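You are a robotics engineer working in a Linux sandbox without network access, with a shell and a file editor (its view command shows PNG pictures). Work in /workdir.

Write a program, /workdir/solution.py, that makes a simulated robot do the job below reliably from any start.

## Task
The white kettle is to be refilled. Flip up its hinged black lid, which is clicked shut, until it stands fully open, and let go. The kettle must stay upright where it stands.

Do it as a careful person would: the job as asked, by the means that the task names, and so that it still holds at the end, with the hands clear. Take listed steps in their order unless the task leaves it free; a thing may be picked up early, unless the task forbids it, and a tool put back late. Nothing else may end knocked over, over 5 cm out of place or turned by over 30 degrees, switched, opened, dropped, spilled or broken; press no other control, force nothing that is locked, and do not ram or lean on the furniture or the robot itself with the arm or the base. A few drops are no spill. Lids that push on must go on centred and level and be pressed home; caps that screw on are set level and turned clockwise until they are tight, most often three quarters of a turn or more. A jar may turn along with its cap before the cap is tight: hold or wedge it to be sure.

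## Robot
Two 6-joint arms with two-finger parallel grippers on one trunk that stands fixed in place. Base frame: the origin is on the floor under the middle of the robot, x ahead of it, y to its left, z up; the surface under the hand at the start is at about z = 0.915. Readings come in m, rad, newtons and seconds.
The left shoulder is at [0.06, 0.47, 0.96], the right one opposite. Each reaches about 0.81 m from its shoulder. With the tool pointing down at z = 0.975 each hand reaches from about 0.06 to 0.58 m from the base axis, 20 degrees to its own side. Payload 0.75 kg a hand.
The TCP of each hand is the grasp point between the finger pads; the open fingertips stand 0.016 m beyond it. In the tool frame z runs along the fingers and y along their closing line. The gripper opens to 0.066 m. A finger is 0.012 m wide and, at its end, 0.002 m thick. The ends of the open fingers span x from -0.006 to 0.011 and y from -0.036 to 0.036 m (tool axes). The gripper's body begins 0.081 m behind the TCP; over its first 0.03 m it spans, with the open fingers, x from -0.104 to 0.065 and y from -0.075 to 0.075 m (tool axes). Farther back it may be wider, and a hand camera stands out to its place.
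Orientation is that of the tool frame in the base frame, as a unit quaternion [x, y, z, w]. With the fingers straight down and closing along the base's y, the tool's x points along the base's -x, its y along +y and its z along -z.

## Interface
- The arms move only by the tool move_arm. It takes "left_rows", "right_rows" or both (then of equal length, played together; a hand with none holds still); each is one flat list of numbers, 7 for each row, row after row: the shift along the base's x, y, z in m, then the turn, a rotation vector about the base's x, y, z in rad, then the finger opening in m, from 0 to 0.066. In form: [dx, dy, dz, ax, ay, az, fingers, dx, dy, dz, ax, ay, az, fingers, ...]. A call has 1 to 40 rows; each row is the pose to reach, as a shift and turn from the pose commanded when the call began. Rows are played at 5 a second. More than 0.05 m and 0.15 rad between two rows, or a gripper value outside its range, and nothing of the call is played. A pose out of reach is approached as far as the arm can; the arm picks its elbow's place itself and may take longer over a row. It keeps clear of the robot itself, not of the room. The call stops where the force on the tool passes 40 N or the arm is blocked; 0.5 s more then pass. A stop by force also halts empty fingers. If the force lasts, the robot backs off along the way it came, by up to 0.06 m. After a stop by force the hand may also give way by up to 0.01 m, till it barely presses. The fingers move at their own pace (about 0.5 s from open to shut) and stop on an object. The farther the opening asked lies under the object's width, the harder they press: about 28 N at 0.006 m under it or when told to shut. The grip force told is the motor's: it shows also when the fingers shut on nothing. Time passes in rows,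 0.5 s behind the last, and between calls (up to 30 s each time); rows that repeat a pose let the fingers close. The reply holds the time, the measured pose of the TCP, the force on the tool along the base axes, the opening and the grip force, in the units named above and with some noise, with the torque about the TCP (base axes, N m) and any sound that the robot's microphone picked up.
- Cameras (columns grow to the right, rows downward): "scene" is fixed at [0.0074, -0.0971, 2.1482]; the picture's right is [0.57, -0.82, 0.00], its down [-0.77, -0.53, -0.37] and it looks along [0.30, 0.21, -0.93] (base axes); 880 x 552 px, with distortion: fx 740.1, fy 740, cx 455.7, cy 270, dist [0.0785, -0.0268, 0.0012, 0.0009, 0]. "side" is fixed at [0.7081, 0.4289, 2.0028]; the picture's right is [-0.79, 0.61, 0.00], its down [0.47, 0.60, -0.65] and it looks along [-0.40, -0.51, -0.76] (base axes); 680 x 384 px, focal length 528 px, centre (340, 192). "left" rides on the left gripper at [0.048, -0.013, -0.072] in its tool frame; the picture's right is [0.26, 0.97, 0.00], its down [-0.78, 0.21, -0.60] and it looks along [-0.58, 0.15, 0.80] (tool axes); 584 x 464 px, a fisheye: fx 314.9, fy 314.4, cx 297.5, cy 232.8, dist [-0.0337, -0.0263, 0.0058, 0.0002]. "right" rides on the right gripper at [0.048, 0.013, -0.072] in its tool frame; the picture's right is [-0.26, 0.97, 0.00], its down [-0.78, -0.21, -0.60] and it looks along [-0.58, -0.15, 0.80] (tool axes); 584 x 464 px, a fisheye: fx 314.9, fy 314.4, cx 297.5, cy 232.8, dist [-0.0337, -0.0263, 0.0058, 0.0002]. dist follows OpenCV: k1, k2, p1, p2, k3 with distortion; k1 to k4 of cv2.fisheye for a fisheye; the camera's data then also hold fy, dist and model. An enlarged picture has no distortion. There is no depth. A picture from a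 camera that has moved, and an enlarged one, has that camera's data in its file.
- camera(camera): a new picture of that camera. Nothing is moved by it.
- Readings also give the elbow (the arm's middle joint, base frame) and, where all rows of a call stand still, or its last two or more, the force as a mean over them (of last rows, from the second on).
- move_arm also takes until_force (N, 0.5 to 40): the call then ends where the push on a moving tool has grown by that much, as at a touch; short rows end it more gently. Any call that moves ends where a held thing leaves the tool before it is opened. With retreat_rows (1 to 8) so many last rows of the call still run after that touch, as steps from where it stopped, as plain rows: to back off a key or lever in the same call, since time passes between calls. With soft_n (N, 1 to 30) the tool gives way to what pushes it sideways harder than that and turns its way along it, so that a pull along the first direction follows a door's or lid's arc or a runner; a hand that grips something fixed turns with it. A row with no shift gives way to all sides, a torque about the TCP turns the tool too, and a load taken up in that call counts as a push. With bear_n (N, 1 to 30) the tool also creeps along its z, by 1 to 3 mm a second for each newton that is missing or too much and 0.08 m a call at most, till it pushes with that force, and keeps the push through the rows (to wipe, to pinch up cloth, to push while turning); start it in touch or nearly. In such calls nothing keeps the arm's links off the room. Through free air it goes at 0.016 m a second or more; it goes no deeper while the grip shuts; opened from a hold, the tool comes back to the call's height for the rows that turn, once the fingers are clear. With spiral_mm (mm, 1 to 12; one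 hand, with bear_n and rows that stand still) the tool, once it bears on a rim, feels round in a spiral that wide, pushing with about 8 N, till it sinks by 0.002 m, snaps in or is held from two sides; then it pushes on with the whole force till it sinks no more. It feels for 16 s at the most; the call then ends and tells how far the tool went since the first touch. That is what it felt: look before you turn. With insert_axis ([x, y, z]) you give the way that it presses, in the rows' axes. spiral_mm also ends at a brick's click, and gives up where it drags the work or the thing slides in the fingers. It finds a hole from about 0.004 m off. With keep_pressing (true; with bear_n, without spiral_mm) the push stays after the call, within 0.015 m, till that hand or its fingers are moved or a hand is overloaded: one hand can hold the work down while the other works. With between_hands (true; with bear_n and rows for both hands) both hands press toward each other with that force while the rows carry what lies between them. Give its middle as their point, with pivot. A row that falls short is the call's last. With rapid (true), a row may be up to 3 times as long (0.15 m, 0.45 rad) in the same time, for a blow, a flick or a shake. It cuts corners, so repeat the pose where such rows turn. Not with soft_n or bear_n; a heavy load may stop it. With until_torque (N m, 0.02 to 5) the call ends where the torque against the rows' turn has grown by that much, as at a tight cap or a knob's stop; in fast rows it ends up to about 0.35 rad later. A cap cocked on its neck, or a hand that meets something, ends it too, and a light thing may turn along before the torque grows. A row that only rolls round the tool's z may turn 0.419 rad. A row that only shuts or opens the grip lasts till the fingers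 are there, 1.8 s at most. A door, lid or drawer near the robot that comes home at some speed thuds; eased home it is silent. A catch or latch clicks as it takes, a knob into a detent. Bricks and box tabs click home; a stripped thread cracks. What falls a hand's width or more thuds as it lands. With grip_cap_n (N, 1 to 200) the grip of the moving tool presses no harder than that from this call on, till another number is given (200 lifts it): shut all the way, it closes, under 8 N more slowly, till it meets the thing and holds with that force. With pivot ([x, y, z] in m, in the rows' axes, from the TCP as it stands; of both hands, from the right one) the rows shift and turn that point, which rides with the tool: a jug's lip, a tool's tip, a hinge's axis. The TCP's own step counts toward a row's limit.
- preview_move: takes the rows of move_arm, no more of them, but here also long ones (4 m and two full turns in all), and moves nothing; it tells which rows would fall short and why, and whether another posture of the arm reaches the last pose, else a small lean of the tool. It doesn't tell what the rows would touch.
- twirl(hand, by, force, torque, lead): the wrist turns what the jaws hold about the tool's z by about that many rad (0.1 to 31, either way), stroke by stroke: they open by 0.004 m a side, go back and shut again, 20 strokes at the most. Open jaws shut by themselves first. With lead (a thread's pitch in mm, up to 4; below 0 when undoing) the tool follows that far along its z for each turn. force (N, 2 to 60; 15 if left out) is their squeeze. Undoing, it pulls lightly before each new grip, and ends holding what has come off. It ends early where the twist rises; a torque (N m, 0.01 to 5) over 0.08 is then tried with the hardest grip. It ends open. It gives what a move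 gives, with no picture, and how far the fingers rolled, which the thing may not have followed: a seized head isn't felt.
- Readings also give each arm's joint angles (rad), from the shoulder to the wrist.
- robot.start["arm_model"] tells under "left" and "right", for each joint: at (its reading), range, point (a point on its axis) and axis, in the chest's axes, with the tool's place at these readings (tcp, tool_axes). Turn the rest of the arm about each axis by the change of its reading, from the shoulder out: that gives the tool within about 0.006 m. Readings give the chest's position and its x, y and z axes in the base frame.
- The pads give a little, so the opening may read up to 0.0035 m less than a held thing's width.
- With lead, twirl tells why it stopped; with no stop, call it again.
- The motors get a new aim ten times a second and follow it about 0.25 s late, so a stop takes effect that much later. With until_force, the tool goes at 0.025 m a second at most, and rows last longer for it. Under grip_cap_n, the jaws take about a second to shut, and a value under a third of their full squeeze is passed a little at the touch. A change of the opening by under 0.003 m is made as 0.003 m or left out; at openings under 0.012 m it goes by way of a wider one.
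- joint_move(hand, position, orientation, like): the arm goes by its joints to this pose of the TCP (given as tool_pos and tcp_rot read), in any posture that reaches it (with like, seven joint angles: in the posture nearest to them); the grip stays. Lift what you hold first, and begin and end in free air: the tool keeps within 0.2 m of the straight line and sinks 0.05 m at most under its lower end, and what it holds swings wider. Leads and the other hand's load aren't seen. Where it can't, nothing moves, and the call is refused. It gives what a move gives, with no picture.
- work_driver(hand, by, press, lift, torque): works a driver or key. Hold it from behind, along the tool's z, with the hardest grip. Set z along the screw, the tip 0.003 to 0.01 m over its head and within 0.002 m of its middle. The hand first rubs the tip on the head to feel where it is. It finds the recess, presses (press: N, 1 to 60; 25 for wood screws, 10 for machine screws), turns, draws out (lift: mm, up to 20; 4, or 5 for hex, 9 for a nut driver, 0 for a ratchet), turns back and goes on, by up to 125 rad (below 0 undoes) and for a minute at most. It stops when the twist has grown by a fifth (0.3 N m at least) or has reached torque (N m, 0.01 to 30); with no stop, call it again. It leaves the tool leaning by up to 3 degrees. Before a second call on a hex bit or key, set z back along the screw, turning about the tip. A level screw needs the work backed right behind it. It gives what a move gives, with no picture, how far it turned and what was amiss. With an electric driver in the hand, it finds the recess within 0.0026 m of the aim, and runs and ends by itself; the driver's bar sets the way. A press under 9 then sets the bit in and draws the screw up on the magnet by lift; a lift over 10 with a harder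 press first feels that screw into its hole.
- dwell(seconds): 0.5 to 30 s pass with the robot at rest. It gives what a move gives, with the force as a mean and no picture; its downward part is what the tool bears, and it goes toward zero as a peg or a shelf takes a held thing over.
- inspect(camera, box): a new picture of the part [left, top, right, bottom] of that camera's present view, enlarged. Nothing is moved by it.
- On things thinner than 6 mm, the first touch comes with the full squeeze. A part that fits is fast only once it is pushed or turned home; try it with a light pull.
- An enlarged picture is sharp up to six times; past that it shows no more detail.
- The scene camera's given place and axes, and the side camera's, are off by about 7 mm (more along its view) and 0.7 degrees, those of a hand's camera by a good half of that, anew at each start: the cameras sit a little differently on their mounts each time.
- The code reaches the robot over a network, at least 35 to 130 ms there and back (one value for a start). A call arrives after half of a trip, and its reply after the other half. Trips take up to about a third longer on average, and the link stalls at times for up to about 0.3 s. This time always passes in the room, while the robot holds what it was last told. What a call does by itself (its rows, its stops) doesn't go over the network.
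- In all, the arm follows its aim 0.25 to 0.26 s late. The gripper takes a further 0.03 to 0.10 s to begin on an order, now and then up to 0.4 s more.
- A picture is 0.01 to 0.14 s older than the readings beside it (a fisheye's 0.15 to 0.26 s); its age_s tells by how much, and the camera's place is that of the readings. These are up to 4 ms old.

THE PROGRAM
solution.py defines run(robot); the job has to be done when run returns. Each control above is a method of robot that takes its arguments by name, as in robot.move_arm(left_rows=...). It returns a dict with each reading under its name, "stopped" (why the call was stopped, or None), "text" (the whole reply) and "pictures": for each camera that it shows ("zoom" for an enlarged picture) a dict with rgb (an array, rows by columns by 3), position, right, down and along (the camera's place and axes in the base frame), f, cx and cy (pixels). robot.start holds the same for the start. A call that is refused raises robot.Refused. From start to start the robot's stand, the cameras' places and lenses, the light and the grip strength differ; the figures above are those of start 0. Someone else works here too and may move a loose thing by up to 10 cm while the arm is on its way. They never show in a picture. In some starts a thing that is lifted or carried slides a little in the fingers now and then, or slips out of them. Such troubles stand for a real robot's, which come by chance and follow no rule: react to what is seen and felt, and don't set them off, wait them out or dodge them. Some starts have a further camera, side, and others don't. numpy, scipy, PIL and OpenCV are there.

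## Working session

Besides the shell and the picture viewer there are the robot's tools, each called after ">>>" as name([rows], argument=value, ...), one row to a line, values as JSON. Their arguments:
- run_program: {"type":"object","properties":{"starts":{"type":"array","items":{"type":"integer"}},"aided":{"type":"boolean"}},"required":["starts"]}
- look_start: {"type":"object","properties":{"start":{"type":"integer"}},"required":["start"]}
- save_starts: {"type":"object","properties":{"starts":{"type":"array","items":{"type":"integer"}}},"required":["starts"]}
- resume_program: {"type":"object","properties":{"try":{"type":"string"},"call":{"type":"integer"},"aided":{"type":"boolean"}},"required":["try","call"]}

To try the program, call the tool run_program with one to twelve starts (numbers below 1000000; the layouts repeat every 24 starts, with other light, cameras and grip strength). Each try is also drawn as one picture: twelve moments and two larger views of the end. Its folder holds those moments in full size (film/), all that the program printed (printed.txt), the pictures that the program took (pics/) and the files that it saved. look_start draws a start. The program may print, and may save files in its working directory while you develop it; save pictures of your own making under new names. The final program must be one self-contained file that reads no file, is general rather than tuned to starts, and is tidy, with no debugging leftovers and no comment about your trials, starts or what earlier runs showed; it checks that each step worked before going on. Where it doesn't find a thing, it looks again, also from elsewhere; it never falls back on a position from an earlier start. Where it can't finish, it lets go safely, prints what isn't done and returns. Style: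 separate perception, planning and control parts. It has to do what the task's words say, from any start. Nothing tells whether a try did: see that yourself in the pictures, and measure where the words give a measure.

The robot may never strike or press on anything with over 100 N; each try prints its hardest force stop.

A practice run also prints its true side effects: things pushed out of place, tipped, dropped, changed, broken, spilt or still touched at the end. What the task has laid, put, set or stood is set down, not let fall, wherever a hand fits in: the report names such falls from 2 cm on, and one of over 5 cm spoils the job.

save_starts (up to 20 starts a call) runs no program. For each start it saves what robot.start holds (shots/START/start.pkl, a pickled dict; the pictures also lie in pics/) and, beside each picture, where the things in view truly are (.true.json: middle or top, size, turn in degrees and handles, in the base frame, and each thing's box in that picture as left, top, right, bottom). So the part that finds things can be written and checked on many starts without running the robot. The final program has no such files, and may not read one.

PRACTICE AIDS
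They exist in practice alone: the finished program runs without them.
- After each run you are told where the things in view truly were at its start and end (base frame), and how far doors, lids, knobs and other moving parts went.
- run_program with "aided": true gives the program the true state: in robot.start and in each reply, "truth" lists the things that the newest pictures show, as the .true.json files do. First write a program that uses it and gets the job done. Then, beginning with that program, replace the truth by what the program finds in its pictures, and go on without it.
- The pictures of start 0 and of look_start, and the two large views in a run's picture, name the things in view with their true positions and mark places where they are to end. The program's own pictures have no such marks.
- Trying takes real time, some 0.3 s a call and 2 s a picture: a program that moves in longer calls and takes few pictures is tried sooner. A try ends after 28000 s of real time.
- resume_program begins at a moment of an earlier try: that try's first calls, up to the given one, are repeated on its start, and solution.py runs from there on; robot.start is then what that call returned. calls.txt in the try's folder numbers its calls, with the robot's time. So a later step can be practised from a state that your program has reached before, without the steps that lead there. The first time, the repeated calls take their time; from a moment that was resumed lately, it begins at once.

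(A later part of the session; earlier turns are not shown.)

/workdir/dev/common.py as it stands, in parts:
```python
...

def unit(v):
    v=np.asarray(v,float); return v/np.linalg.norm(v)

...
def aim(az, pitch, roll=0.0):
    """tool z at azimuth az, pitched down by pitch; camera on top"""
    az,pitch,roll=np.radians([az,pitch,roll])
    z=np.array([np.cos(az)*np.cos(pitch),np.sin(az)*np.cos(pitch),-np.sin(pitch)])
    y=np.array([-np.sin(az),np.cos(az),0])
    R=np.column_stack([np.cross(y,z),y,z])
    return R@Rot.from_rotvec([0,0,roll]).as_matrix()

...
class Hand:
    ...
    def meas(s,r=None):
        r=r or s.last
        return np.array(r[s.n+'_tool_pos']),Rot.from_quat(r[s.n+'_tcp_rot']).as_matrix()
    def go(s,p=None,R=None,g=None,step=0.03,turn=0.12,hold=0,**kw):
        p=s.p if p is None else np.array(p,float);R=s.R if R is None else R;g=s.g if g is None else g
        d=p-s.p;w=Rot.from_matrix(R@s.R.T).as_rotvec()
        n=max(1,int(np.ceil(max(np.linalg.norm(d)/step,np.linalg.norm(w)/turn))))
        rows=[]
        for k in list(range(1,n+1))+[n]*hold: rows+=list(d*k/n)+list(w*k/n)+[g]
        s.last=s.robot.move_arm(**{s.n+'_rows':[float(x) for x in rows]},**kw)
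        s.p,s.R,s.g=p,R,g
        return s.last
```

View /workdir/dev/v.png

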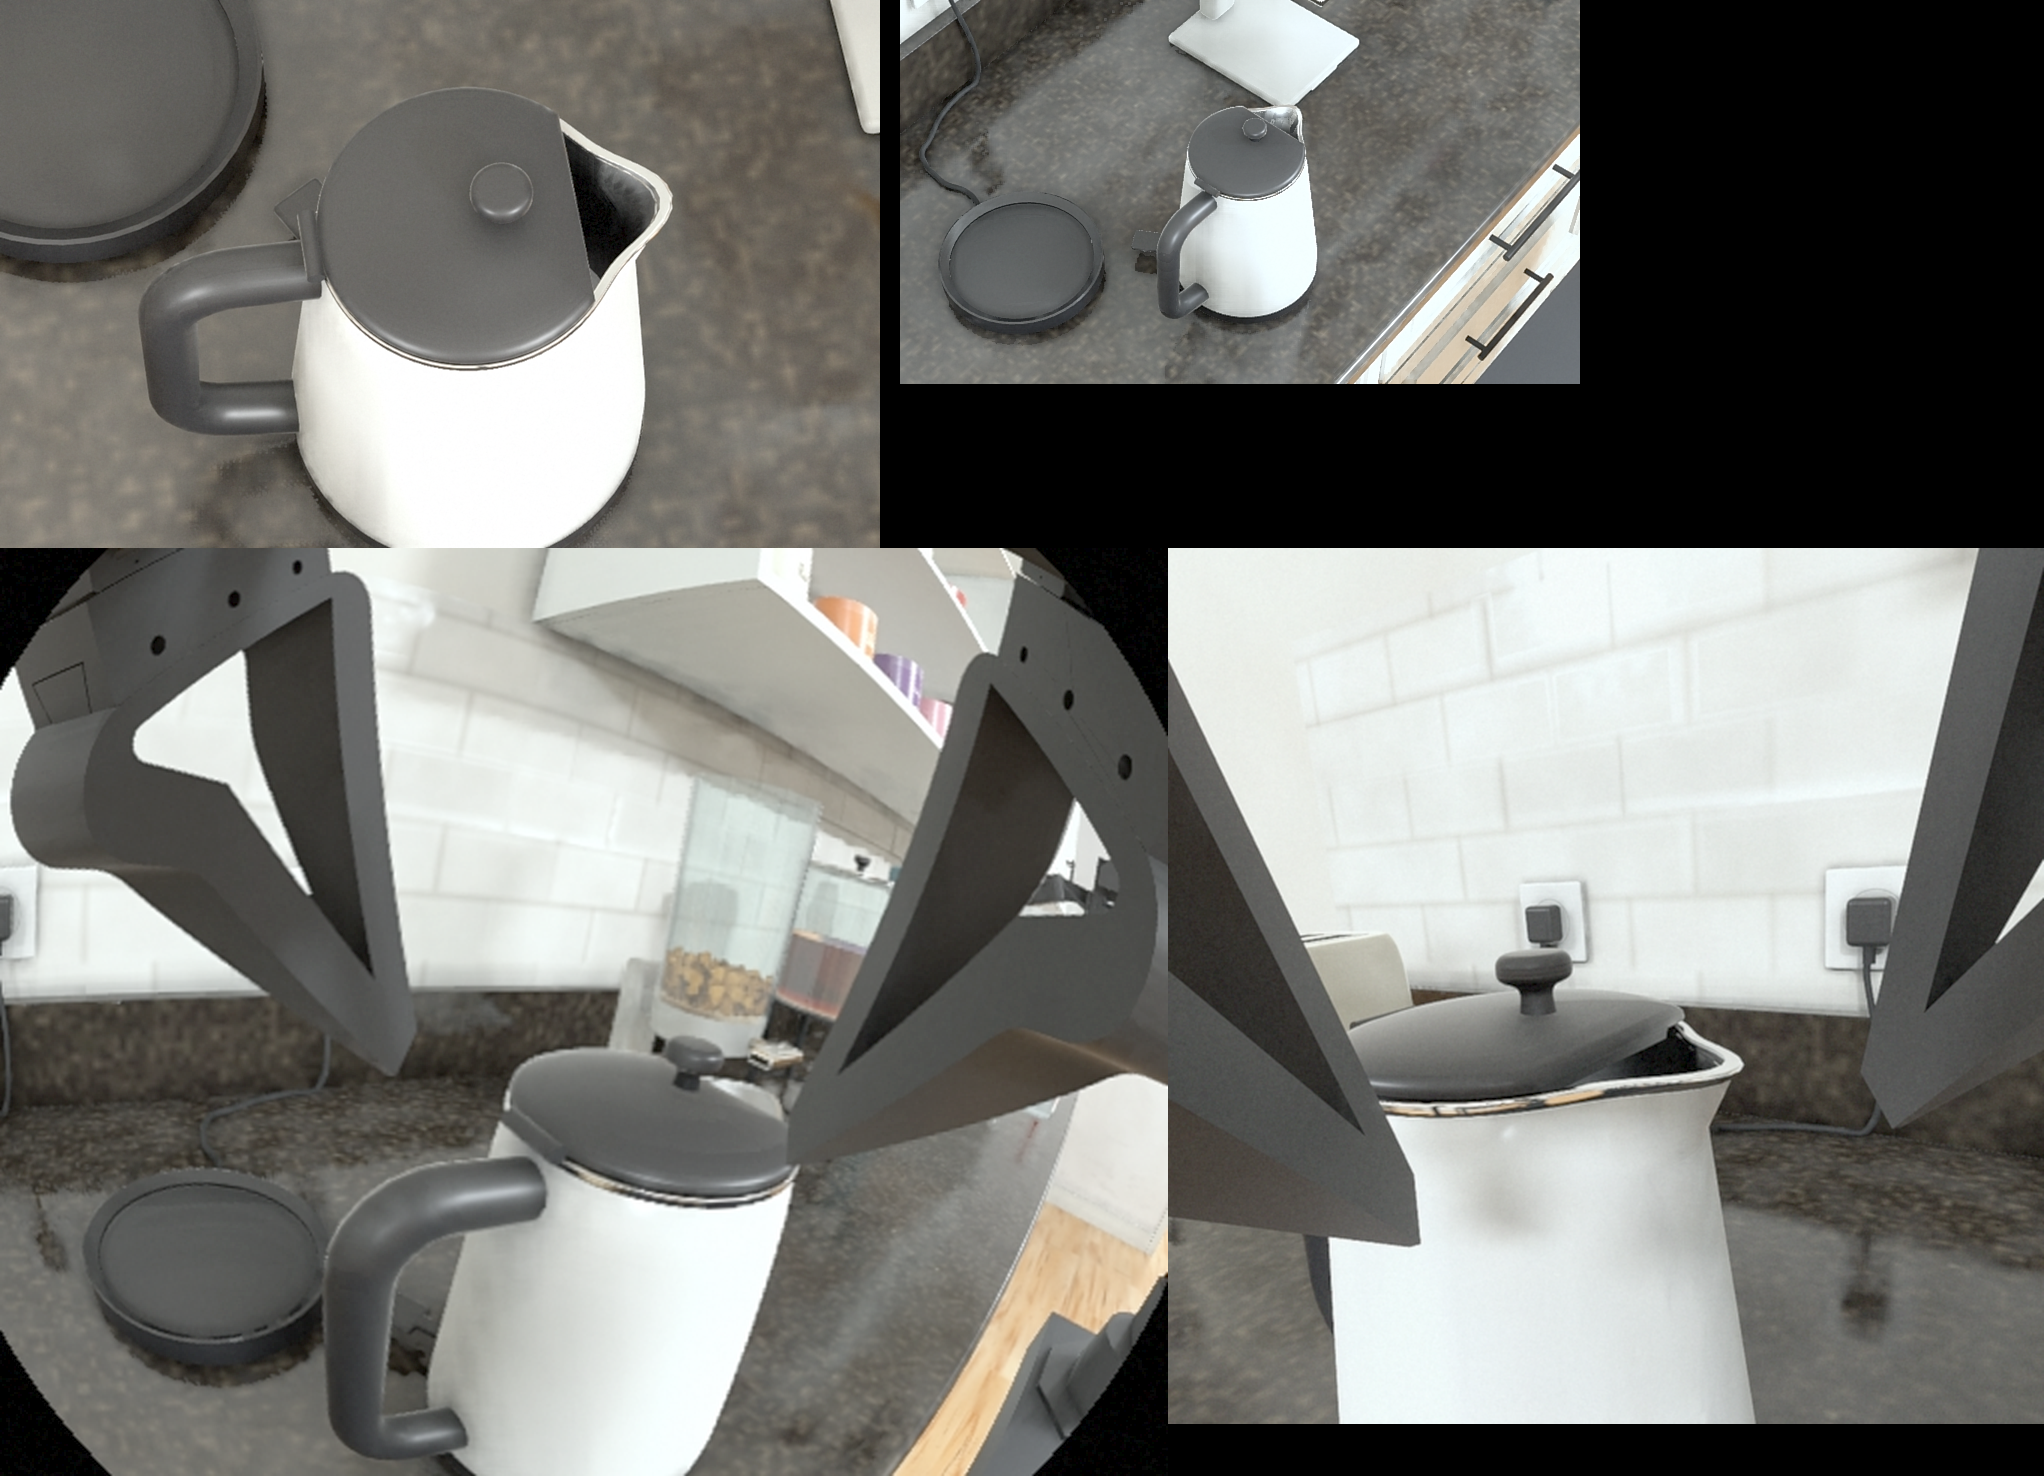

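```bash
cd /workdir; cat >> dev/common.py <<'E'

def tr(r,name):
    for t in r.get('truth',[]) or []:
        if t['name']==name: return t
def show(tag,H,r=None):
    r=r or H.last;p,R=H.meas(r);l=tr(r,'kettle lid');k=tr(r,'kettle')
    snd=[x for x in r['text'].split('\n') if 'sound' in x or 'heard' in x or 'click' in x]
    print(tag,'t',r['t'],'err',np.round((p-H.p)*1e3,1),np.round(np.degrees(Rot.from_matrix(R@H.R.T).as_rotvec()),1),'F',r[H.n+'_force'],'w',r[H.n+'_grip_width'],r[H.n+'_grasp_force'],
      'lid',l and (l['now'],l['pivot']),'kettle',k and (k['centre'],k['yaw'],k['tilt']),r['stopped'],snd)
def settle(H,p,R,n=2):
    for _ in range(n):
        m,MR=H.meas();H.go(H.p+(p-m),R@MR.T@H.R,hold=1)
E
cat > dev/x2.py <<'E'
def run(robot):
    L=Hand(robot,'left');lid=tr(robot.start,'kettle lid')
    k=np.array(lid['handles'][0]);pv=np.array(lid['pivot']);log=[]
    L.go([0.3,0.35,1.25],aim(0,80))
    R0=aim(-80,42)
    L.go(k+[-0.02,0.07,0.08],R0);show('pre',L)
    log.append(robot.camera(camera='left'))
    p=k-R0[:,2]*0.04
    L.go(p,R0,step=0.015);settle(L,p,R0);show('near',L)
    log.append(robot.camera(camera='left'))
    p=k-R0[:,2]*0.006
    L.go(L.p+R0[:,2]*0.034,step=0.008);settle(L,p,R0,1);show('at',L)
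    log.append(robot.camera(camera='left'))
    L.go(g=0.0,hold=5,grip_cap_n=15);show('grip',L)
    log.append(robot.camera(camera='left'))
    off=L.p-k;Rc=L.R
    for a in [2,4,6,8,11,15,20,25,30,35,40]:
        Q=Rot.from_rotvec([-np.radians(a),0,0]);Qh=Rot.from_rotvec([-np.radians(a*0.5),0,0])
        L.go(pv+Q.apply(k-pv)+off,Qh.as_matrix()@Rc,step=0.003);show('a%d'%a,L)
        if a in (8,20,40): log.append(robot.camera(camera='left'))
    L.go(g=0.05,hold=3);show('open',L)
    log.append(robot.camera(camera='left'))
    L.last=robot.dwell(seconds=2);show('dwell',L)
    log.append(robot.camera(camera='left'))
    pickle.dump(log,open('log.pkl','wb'))
E
cat dev/common.py dev/x2.py > solution.py
cat > dev/sheet.py <<'E'
import sys,glob
from PIL import Image,ImageDraw
d=sys.argv[1];pat=sys.argv[2] if len(sys.argv)>2 else '*';n=int(sys.argv[3]) if len(sys.argv)>3 else 3
fs=[f for f in sorted(glob.glob(f'{d}/pics/{pat}.png')) if '/000_' not in f]
W,H=584,464
S=Image.new('RGB',(W*n,H*((len(fs)+n-1)//n)))
for i,f in enumerate(fs):
    im=Image.open(f).convert('RGB')
    if 'left' in f or 'right' in f: im=im.rotate(180)
    im.thumbnail((W,H));im=im.point(lambda v:255*(v/255)**0.7);ImageDraw.Draw(im).text((5,5),f.split('/')[-1],fill=(255,0,0));S.paste(im,((i%n)*W,(i//n)*H))
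S.save('/workdir/dev/v.png')
E
```

```text
(no output)
```

>>> run_program(starts=[2], aided=true)

```text
start 2: the program ran to its end; ended at 32 s after 30 calls; force stops 0; side effects: none; picture: runs/004_start2/film.png
truly, at the start (base frame, m): kettle lid middle [0.439, -0.017, 1.114], turned to -0.0 degrees (shut 0.0, open 82.0); slice of bread middle [0.371, 0.5, 0.922]; slice of bread middle [0.371, 0.36, 0.922]; toaster browning dial middle [0.521, 0.47, 0.953], turned to 100.0 degrees (shut 0.0, open 250.0); dispenser tap middle [0.555, -0.65, 1.114], turned to 0.0 degrees (shut 0.0, open 50.0); toaster cancel button middle [0.525, 0.53, 0.953], slid to -0.0 (shut 0.0, open 0.002); cereal dispenser knob middle [0.551, -0.3, 1.067], turned to -0.0 degrees (shut 0.0, open 360.0); toaster lever middle [0.631, 0.5, 1.041], slid to -0.0 (shut 0.0, open 0.076); toaster middle [0.662, 0.5, 1.01], turned -90.0 degrees; cereal dispenser middle [0.64, -0.3, 1.1], turned -90.0 degrees; iced tea dispenser middle [0.658, -0.65, 1.079], turned -90.0 degrees; dispenser lid middle [0.68, -0.65, 1.258], turned 90.0 degrees
truly, at the end (base frame, m): kettle lid middle [0.44, -0.019, 1.114], turned to -0.0 degrees (shut 0.0, open 82.0); kettle middle [0.436, 0.008, 1.013], turned 99.0 degrees; kettle switch middle [0.527, 0.048, 0.937], turned to 0.0 degrees (shut 0.0, open 14.0); dispenser tap middle [0.555, -0.65, 1.114], turned to 0.0 degrees (shut 0.0, open 50.0); cereal dispenser knob middle [0.551, -0.3, 1.067], turned to -0.0 degrees (shut 0.0, open 360.0); kettle base middle [0.63, 0.138, 0.926], turned -90.0 degrees; cereal dispenser middle [0.64, -0.3, 1.1], turned -90.0 degrees; iced tea dispenser middle [0.658, -0.65, 1.079], turned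 -90.0 degrees; dispenser lid middle [0.68, -0.65, 1.258], turned 90.0 degrees; kettle plug middle [0.887, -0.02, 1.1], turned -90.0 degrees; slice of bread middle [0.371, 0.36, 0.922]; kettle base cord middle [0.833, 0.04, 0.947]
truly, parts that move: kettle lid turns from 0 (shut) to 82 (open) degrees: -0 at the start, -0 to 0.2 on the way, -0 at the end; toaster browning dial turns from 0 (shut) to 250 (open) degrees: 100 at the start, 100 to 100 on the way, 100 at the end; dispenser tap turns from 0 (shut) to 50 (open) degrees: 0 at the start, 0 to 0 on the way, 0 at the end; toaster cancel button slides from 0 (shut) to 2 (open) mm: -0 at the start, -0 to -0 on the way, -0 at the end; cereal dispenser knob turns from 0 (shut) to 360 (open) degrees: -0 at the start, -0 to -0 on the way, -0 at the end; toaster lever slides from 0 (shut) to 76 (open) mm: -0 at the start, -0 to -0 on the way, -0 at the end; kettle switch turns from 0 (shut) to 14 (open) degrees: -0 at the start, -0 to -0 on the way, 0 at the end
11.6 err [  5.   -3.2 -16.1] [0.5 0.9 0.3] F [21.1, -19.2, 14.5] w 0.066 0.0 lid (-0.0, [0.44, 0.041, 1.114]) kettle ([0.44, 0.011, 1.013], 90.0, 0) None []
grip t 15.4 err [ -0.9  -5.4 -13.6] [ 0.3  1.2 -0.3] F [16.4, -17.3, 14.0] w 0.0231 15.2 lid (-0.0, [0.439, 0.041, 1.114]) kettle ([0.44, 0.01, 1.013], 91.0, 0) None []
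a2 t 16.4 err [ -1.   -6.3 -16.2] [ 0.9  1.1 -0.3] F [17.3, -20.1, 14.8] w 0.0231 14.8 lid (-0.0, [0.439, 0.041, 1.114]) kettle ([0.44, 0.01, 1.013], 91.0, 0) None []
a4 t 17.3 err [ -1.   -7.2 -18.9] [ 1.2  1.2 -0.5] F [13.3, -15.7, 10.0] w 0.0231 14.4 lid (-0.0, [0.439, 0.041, 1.114]) kettle ([0.44, 0.01, 1.013], 91.0, 0) None []
a6 t 18.1 err [ -1.1  -8.1 -21.7] [ 1.2  1.4 -0.7] F [17.7, -20.1, 13.8] w 0.0231 15.1 lid (-0.0, [0.439, 0.041, 1.114]) kettle ([0.44, 0.01, 1.013], 91.0, 0) None []
a8 t 18.9 err [ -1.3  -9.1 -24.3] [ 1.6  1.5 -0.7] F [18.5, -22.8, 11.2] w 0.0231 15.7 lid (-0.0, [0.439, 0.041, 1.114]) kettle ([0.44, 0.01, 1.013], 91.0, 0) None []
a11 t 20.1 err [ -1.6 -10.8 -28.1] [ 1.7  1.7 -0.9] F [19.9, -23.0, 10.2] w 0.0231 15.5 lid (0.0, [0.439, 0.041, 1.114]) kettle ([0.44, 0.01, 1.013], 91.0, 0) None []
a15 t 21.1 err [ -0.9 -12.5 -32.8] [ 2.3  2.2 -1.1] F [20.6, -24.0, 9.2] w 0.0231 15.3 lid (0.0, [0.44, 0.041, 1.114]) kettle ([0.44, 0.011, 1.013], 91.0, 0) None []
a20 t 22.3 err [  0.7 -11.4 -36.7] [ 2.5  2.5 -0.9] F [21.2, -23.6, 6.7] w 0.0231 14.8 lid (0.1, [0.442, 0.045, 1.114]) kettle ([0.441, 0.013, 1.014], 91.0, 2) None []
a25 t 23.7 err [  3.2 -10.9 -40.9] [ 2.9  2.9 -0.8] F [22.7, -23.6, 5.3] w 0.0231 14.7 lid (0.1, [0.443, 0.05, 1.114]) kettle ([0.442, 0.015, 1.015], 92.0, 3) None []
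a30 t 25.0 err [  4.5 -11.7 -44.8] [ 3.3  3.  -0.3] F [23.3, -23.3, 2.9] w 0.0231 15.0 lid (0.1, [0.444, 0.053, 1.114]) kettle ([0.443, 0.017, 1.016], 92.0, 4) None []
a35 t 26.2 err [  6.7 -11.6 -48.1] [ 3.6  3.5 -0.4] F [23.4, -21.1, 1.0] w 0.0231 14.6 lid (0.2, [0.446, 0.058, 1.114]) kettle ([0.444, 0.019, 1.017], 93.0, 5) None []
a40 t 27.4 err [  7.3 -12.6 -51.4] [ 3.8  3.5 -0.8] F [25.0, -22.2, -0.3] w 0.0231 14.8 lid (0.1, [0.447, 0.062, 1.114]) kettle ([0.445, 0.021, 1.017], 93.0, 7) None []
open t 29.2 err [  5.6  -6.8 -26.3] [1.5 2.3 0.1] F [17.0, -13.8, 5.0] w 0.0501 0.0 lid (-0.0, [0.431, 0.038, 1.114]) kettle ([0.436, 0.008, 1.013], 99.0, 0) None []
dwell t 32.0 err [  5.6  -6.4 -25.8] [1.4 2.2 0.1] F [15.2, -13.5, 3.8] w 0.0501 0.1 lid (-0.0, [0.431, 0.038, 1.114]) kettle ([0.436, 0.008, 1.013], 99.0, 0) None []
```

```bash
cd /workdir; cat runs/004_start2/printed.txt | head -4; python3 dev/sheet.py runs/004_start2
```

```text
pre t 5.0 err [ 2.4  2.6 -5. ] [0.1 0.4 0.7] F [-17.5, 14.8, -15.3] w 0.066 0.0 lid (-0.0, [0.44, 0.042, 1.114]) kettle ([0.44, 0.011, 1.013], 90.0, 0) None []
near t 8.8 err [-1.1  0.5 -5.2] [-0.   0.6 -0.1] F [-19.0, 18.5, -14.1] w 0.066 0.0 lid (-0.0, [0.44, 0.042, 1.114]) kettle ([0.44, 0.011, 1.013], 90.0, 0) None []
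at t 11.6 err [  5.   -3.2 -16.1] [0.5 0.9 0.3] F [21.1, -19.2, 14.5] w 0.066 0.0 lid (-0.0, [0.44, 0.041, 1.114]) kettle ([0.44, 0.011, 1.013], 90.0, 0) None []
grip t 15.4 err [ -0.9  -5.4 -13.6] [ 0.3  1.2 -0.3] F [16.4, -17.3, 14.0] w 0.0231 15.2 lid (-0.0, [0.439, 0.041, 1.114]) kettle ([0.44, 0.01, 1.013], 91.0, 0) None []
```

View /workdir/dev/v.png

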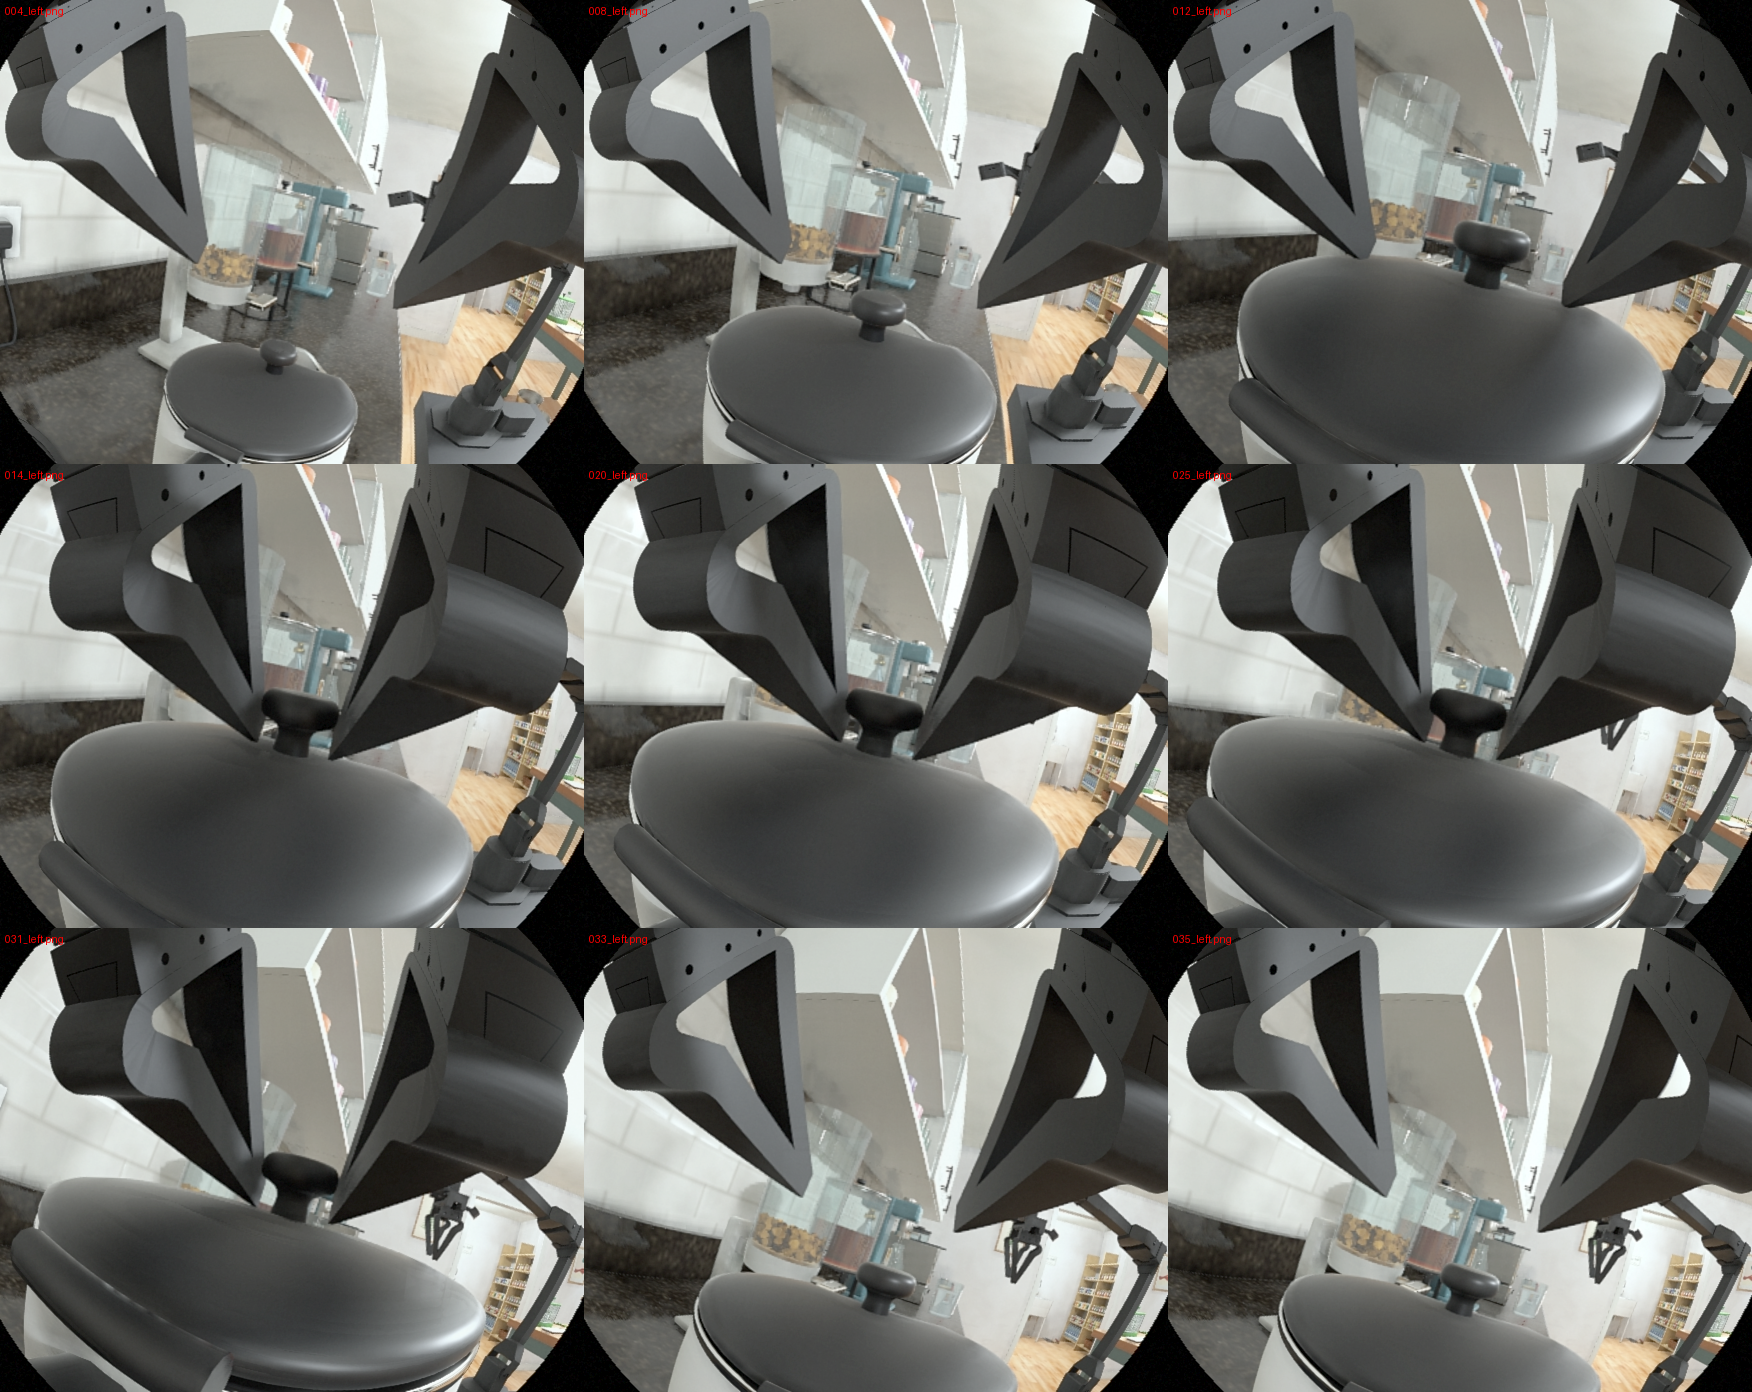

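```bash
cd /workdir; python3 - <<'E'
s=open('dev/common.py').read()
s=s.replace("        s.p,s.R,s.g=p,R,g\n","        s.p,s.R,s.g=p,R,g\n        LOG.append(dict(hand=s.n,p=p,R=R,g=g,r=s.last))\n").replace("def unit(v):","LOG=[]\ndef unit(v):")
open('dev/common.py','w').write(s)
E
cat > dev/x3.py <<'E'
def run(robot):
    rng=np.random.default_rng(0)
    for n,sg in (('left',1),('right',-1)):
        H=Hand(robot,n)
        H.go([0.3,0.35*sg,1.25],aim(0,80))
        for az,pi,p0 in ((-50,45,[0.40,0.10,1.2]),(-70,35,[0.40,0.16,1.18])):
            R0=aim(az*sg,pi);p0=np.array(p0)*[1,sg,1]
            H.go(p0,R0)
            for i in range(14):
                sc=[1,0.3][i%2]
                H.go(p0+sc*rng.uniform(-0.025,0.025,3),Rot.from_rotvec(sc*rng.uniform(-0.1,0.1,3)).as_matrix()@R0,step=0.012,hold=[0,2][i%4>1])
                if i%5==0:
                    H.last=robot.dwell(seconds=1.5);LOG.append(dict(hand=n,p=H.p,R=H.R,g=H.g,r=H.last,dwell=1))
        H.go([0.3,0.35*sg,1.25],aim(0,80))
    st={k:v for k,v in robot.start.items() if k!='pictures'}
    pickle.dump((st,LOG),open('log.pkl','wb'))
E
cat dev/common.py dev/x3.py > solution.py
```

```text
(no output)
```

>>> run_program(starts=[2,3], aided=true)

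```text
start 2: the program ran to its end; ended at 120 s after 76 calls; force stops 0; side effects: none; picture: runs/005_start2/film.png
truly, at the start (base frame, m): kettle lid middle [0.439, -0.017, 1.114], turned to -0.0 degrees (shut 0.0, open 82.0); slice of bread middle [0.371, 0.5, 0.922]; slice of bread middle [0.371, 0.36, 0.922]; toaster browning dial middle [0.521, 0.47, 0.953], turned to 100.0 degrees (shut 0.0, open 250.0); dispenser tap middle [0.555, -0.65, 1.114], turned to 0.0 degrees (shut 0.0, open 50.0); toaster cancel button middle [0.525, 0.53, 0.953], slid to -0.0 (shut 0.0, open 0.002); cereal dispenser knob middle [0.551, -0.3, 1.067], turned to -0.0 degrees (shut 0.0, open 360.0); toaster lever middle [0.631, 0.5, 1.041], slid to -0.0 (shut 0.0, open 0.076); toaster middle [0.662, 0.5, 1.01], turned -90.0 degrees; cereal dispenser middle [0.64, -0.3, 1.1], turned -90.0 degrees; iced tea dispenser middle [0.658, -0.65, 1.079], turned -90.0 degrees; dispenser lid middle [0.68, -0.65, 1.258], turned 90.0 degrees
truly, at the end (base frame, m): kettle lid middle [0.439, -0.017, 1.114], turned to -0.0 degrees (shut 0.0, open 82.0); cereal dispenser knob middle [0.551, -0.3, 1.067], turned to -0.0 degrees (shut 0.0, open 360.0); slice of bread middle [0.371, 0.36, 0.922]; slice of bread middle [0.371, 0.5, 0.922]; toaster browning dial middle [0.521, 0.47, 0.953], turned to 100.0 degrees (shut 0.0, open 250.0); cereal dispenser middle [0.64, -0.3, 1.1], turned -90.0 degrees; toaster cancel button middle [0.525, 0.53, 0.953], slid to -0.0 (shut 0.0, open 0.002); dispenser tap middle [0.555, -0.65, 1.114], turned to 0.0 degrees (shut 0.0, open 50.0); toaster lever middle [0.631, 0.5, 1.041], slid to -0.0 (shut 0.0, open 0.076)
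truly, parts that move: kettle lid turns from 0 (shut) to 82 (open) degrees: -0 at the start, -0 to -0 on the way, -0 at the end; toaster browning dial turns from 0 (shut) to 250 (open) degrees: 100 at the start, 100 to 100 on the way, 100 at the end; dispenser tap turns from 0 (shut) to 50 (open) degrees: 0 at the start, 0 to 0 on the way, 0 at the end; toaster cancel button slides from 0 (shut) to 2 (open) mm: -0 at the start, -0 to -0 on the way, -0 at the end; cereal dispenser knob turns from 0 (shut) to 360 (open) degrees: -0 at the start, -0 to -0 on the way, -0 at the end; toaster lever slides from 0 (shut) to 76 (open) mm: -0 at the start, -0 to -0 on the way, -0 at the end; kettle switch turns from 0 (shut) to 14 (open) degrees: -0 at the start, -0 to -0 on the way, -0 at the end; snack cupboard drawer slides from 0 (shut) to 420 (open) mm: 0 at the start, 0 to 0 on the way, 0 at the end

start 3: the program ran to its end; ended at 114 s after 76 calls; force stops 0; side effects: none; picture: runs/005_start3/film.png
truly, at the start (base frame, m): kettle lid middle [0.439, -0.067, 1.114], turned to -0.0 degrees (shut 0.0, open 82.0); slice of bread middle [0.371, 0.45, 0.922]; cereal dispenser knob middle [0.551, -0.35, 1.067], turned to -0.0 degrees (shut 0.0, open 360.0); slice of bread middle [0.371, 0.31, 0.922]; toaster cancel button middle [0.525, 0.48, 0.953], slid to -0.0 (shut 0.0, open 0.002); toaster browning dial middle [0.521, 0.42, 0.953], turned to 100.0 degrees (shut 0.0, open 250.0); dispenser tap middle [0.555, -0.7, 1.114], turned to 0.0 degrees (shut 0.0, open 50.0); toaster lever middle [0.631, 0.45, 1.041], slid to -0.0 (shut 0.0, open 0.076); cereal dispenser middle [0.64, -0.35, 1.1], turned -90.0 degrees; toaster middle [0.662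, 0.45, 1.01], turned -90.0 degrees; iced tea dispenser middle [0.658, -0.7, 1.079], turned -90.0 degrees; breakfast drawers top drawer middle [0.491, -0.451, 0.754], slid to 0.0 (shut 0.0, open 0.42)
truly, at the end (base frame, m): kettle lid middle [0.439, -0.067, 1.114], turned to -0.0 degrees (shut 0.0, open 82.0); cereal dispenser knob middle [0.551, -0.35, 1.067], turned to -0.0 degrees (shut 0.0, open 360.0); slice of bread middle [0.371, 0.31, 0.922]; slice of bread middle [0.371, 0.45, 0.922]; toaster browning dial middle [0.521, 0.42, 0.953], turned to 100.0 degrees (shut 0.0, open 250.0); toaster cancel button middle [0.525, 0.48, 0.953], slid to -0.0 (shut 0.0, open 0.002); toaster lever middle [0.631, 0.45, 1.041], slid to -0.0 (shut 0.0, open 0.076); cereal dispenser middle [0.64, -0.35, 1.1], turned -90.0 degrees; kettle middle [0.44, -0.039, 1.013], turned 90.0 degrees; mug middle [0.657, -0.367, 1.514], turned -86.0 degrees
truly, parts that move: kettle lid turns from 0 (shut) to 82 (open) degrees: -0 at the start, -0 to -0 on the way, -0 at the end; cereal dispenser knob turns from 0 (shut) to 360 (open) degrees: -0 at the start, -0 to -0 on the way, -0 at the end; toaster cancel button slides from 0 (shut) to 2 (open) mm: -0 at the start, -0 to -0 on the way, -0 at the end; toaster browning dial turns from 0 (shut) to 250 (open) degrees: 100 at the start, 100 to 100 on the way, 100 at the end; dispenser tap turns from 0 (shut) to 50 (open) degrees: 0 at the start, 0 to 0 on the way, 0 at the end; toaster lever slides from 0 (shut) to 76 (open) mm: -0 at the start, -0 to -0 on the way, -0 at the end; breakfast drawers top drawer slides from 0 (shut) to 420 (open) mm: 0 at the start, 0 to 0 on the way, 0 at the end; kettle switch turns from 0 (shut)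 to 14 (open) degrees: -0 at the start, -0 to -0 on the way, -0 at the end
```

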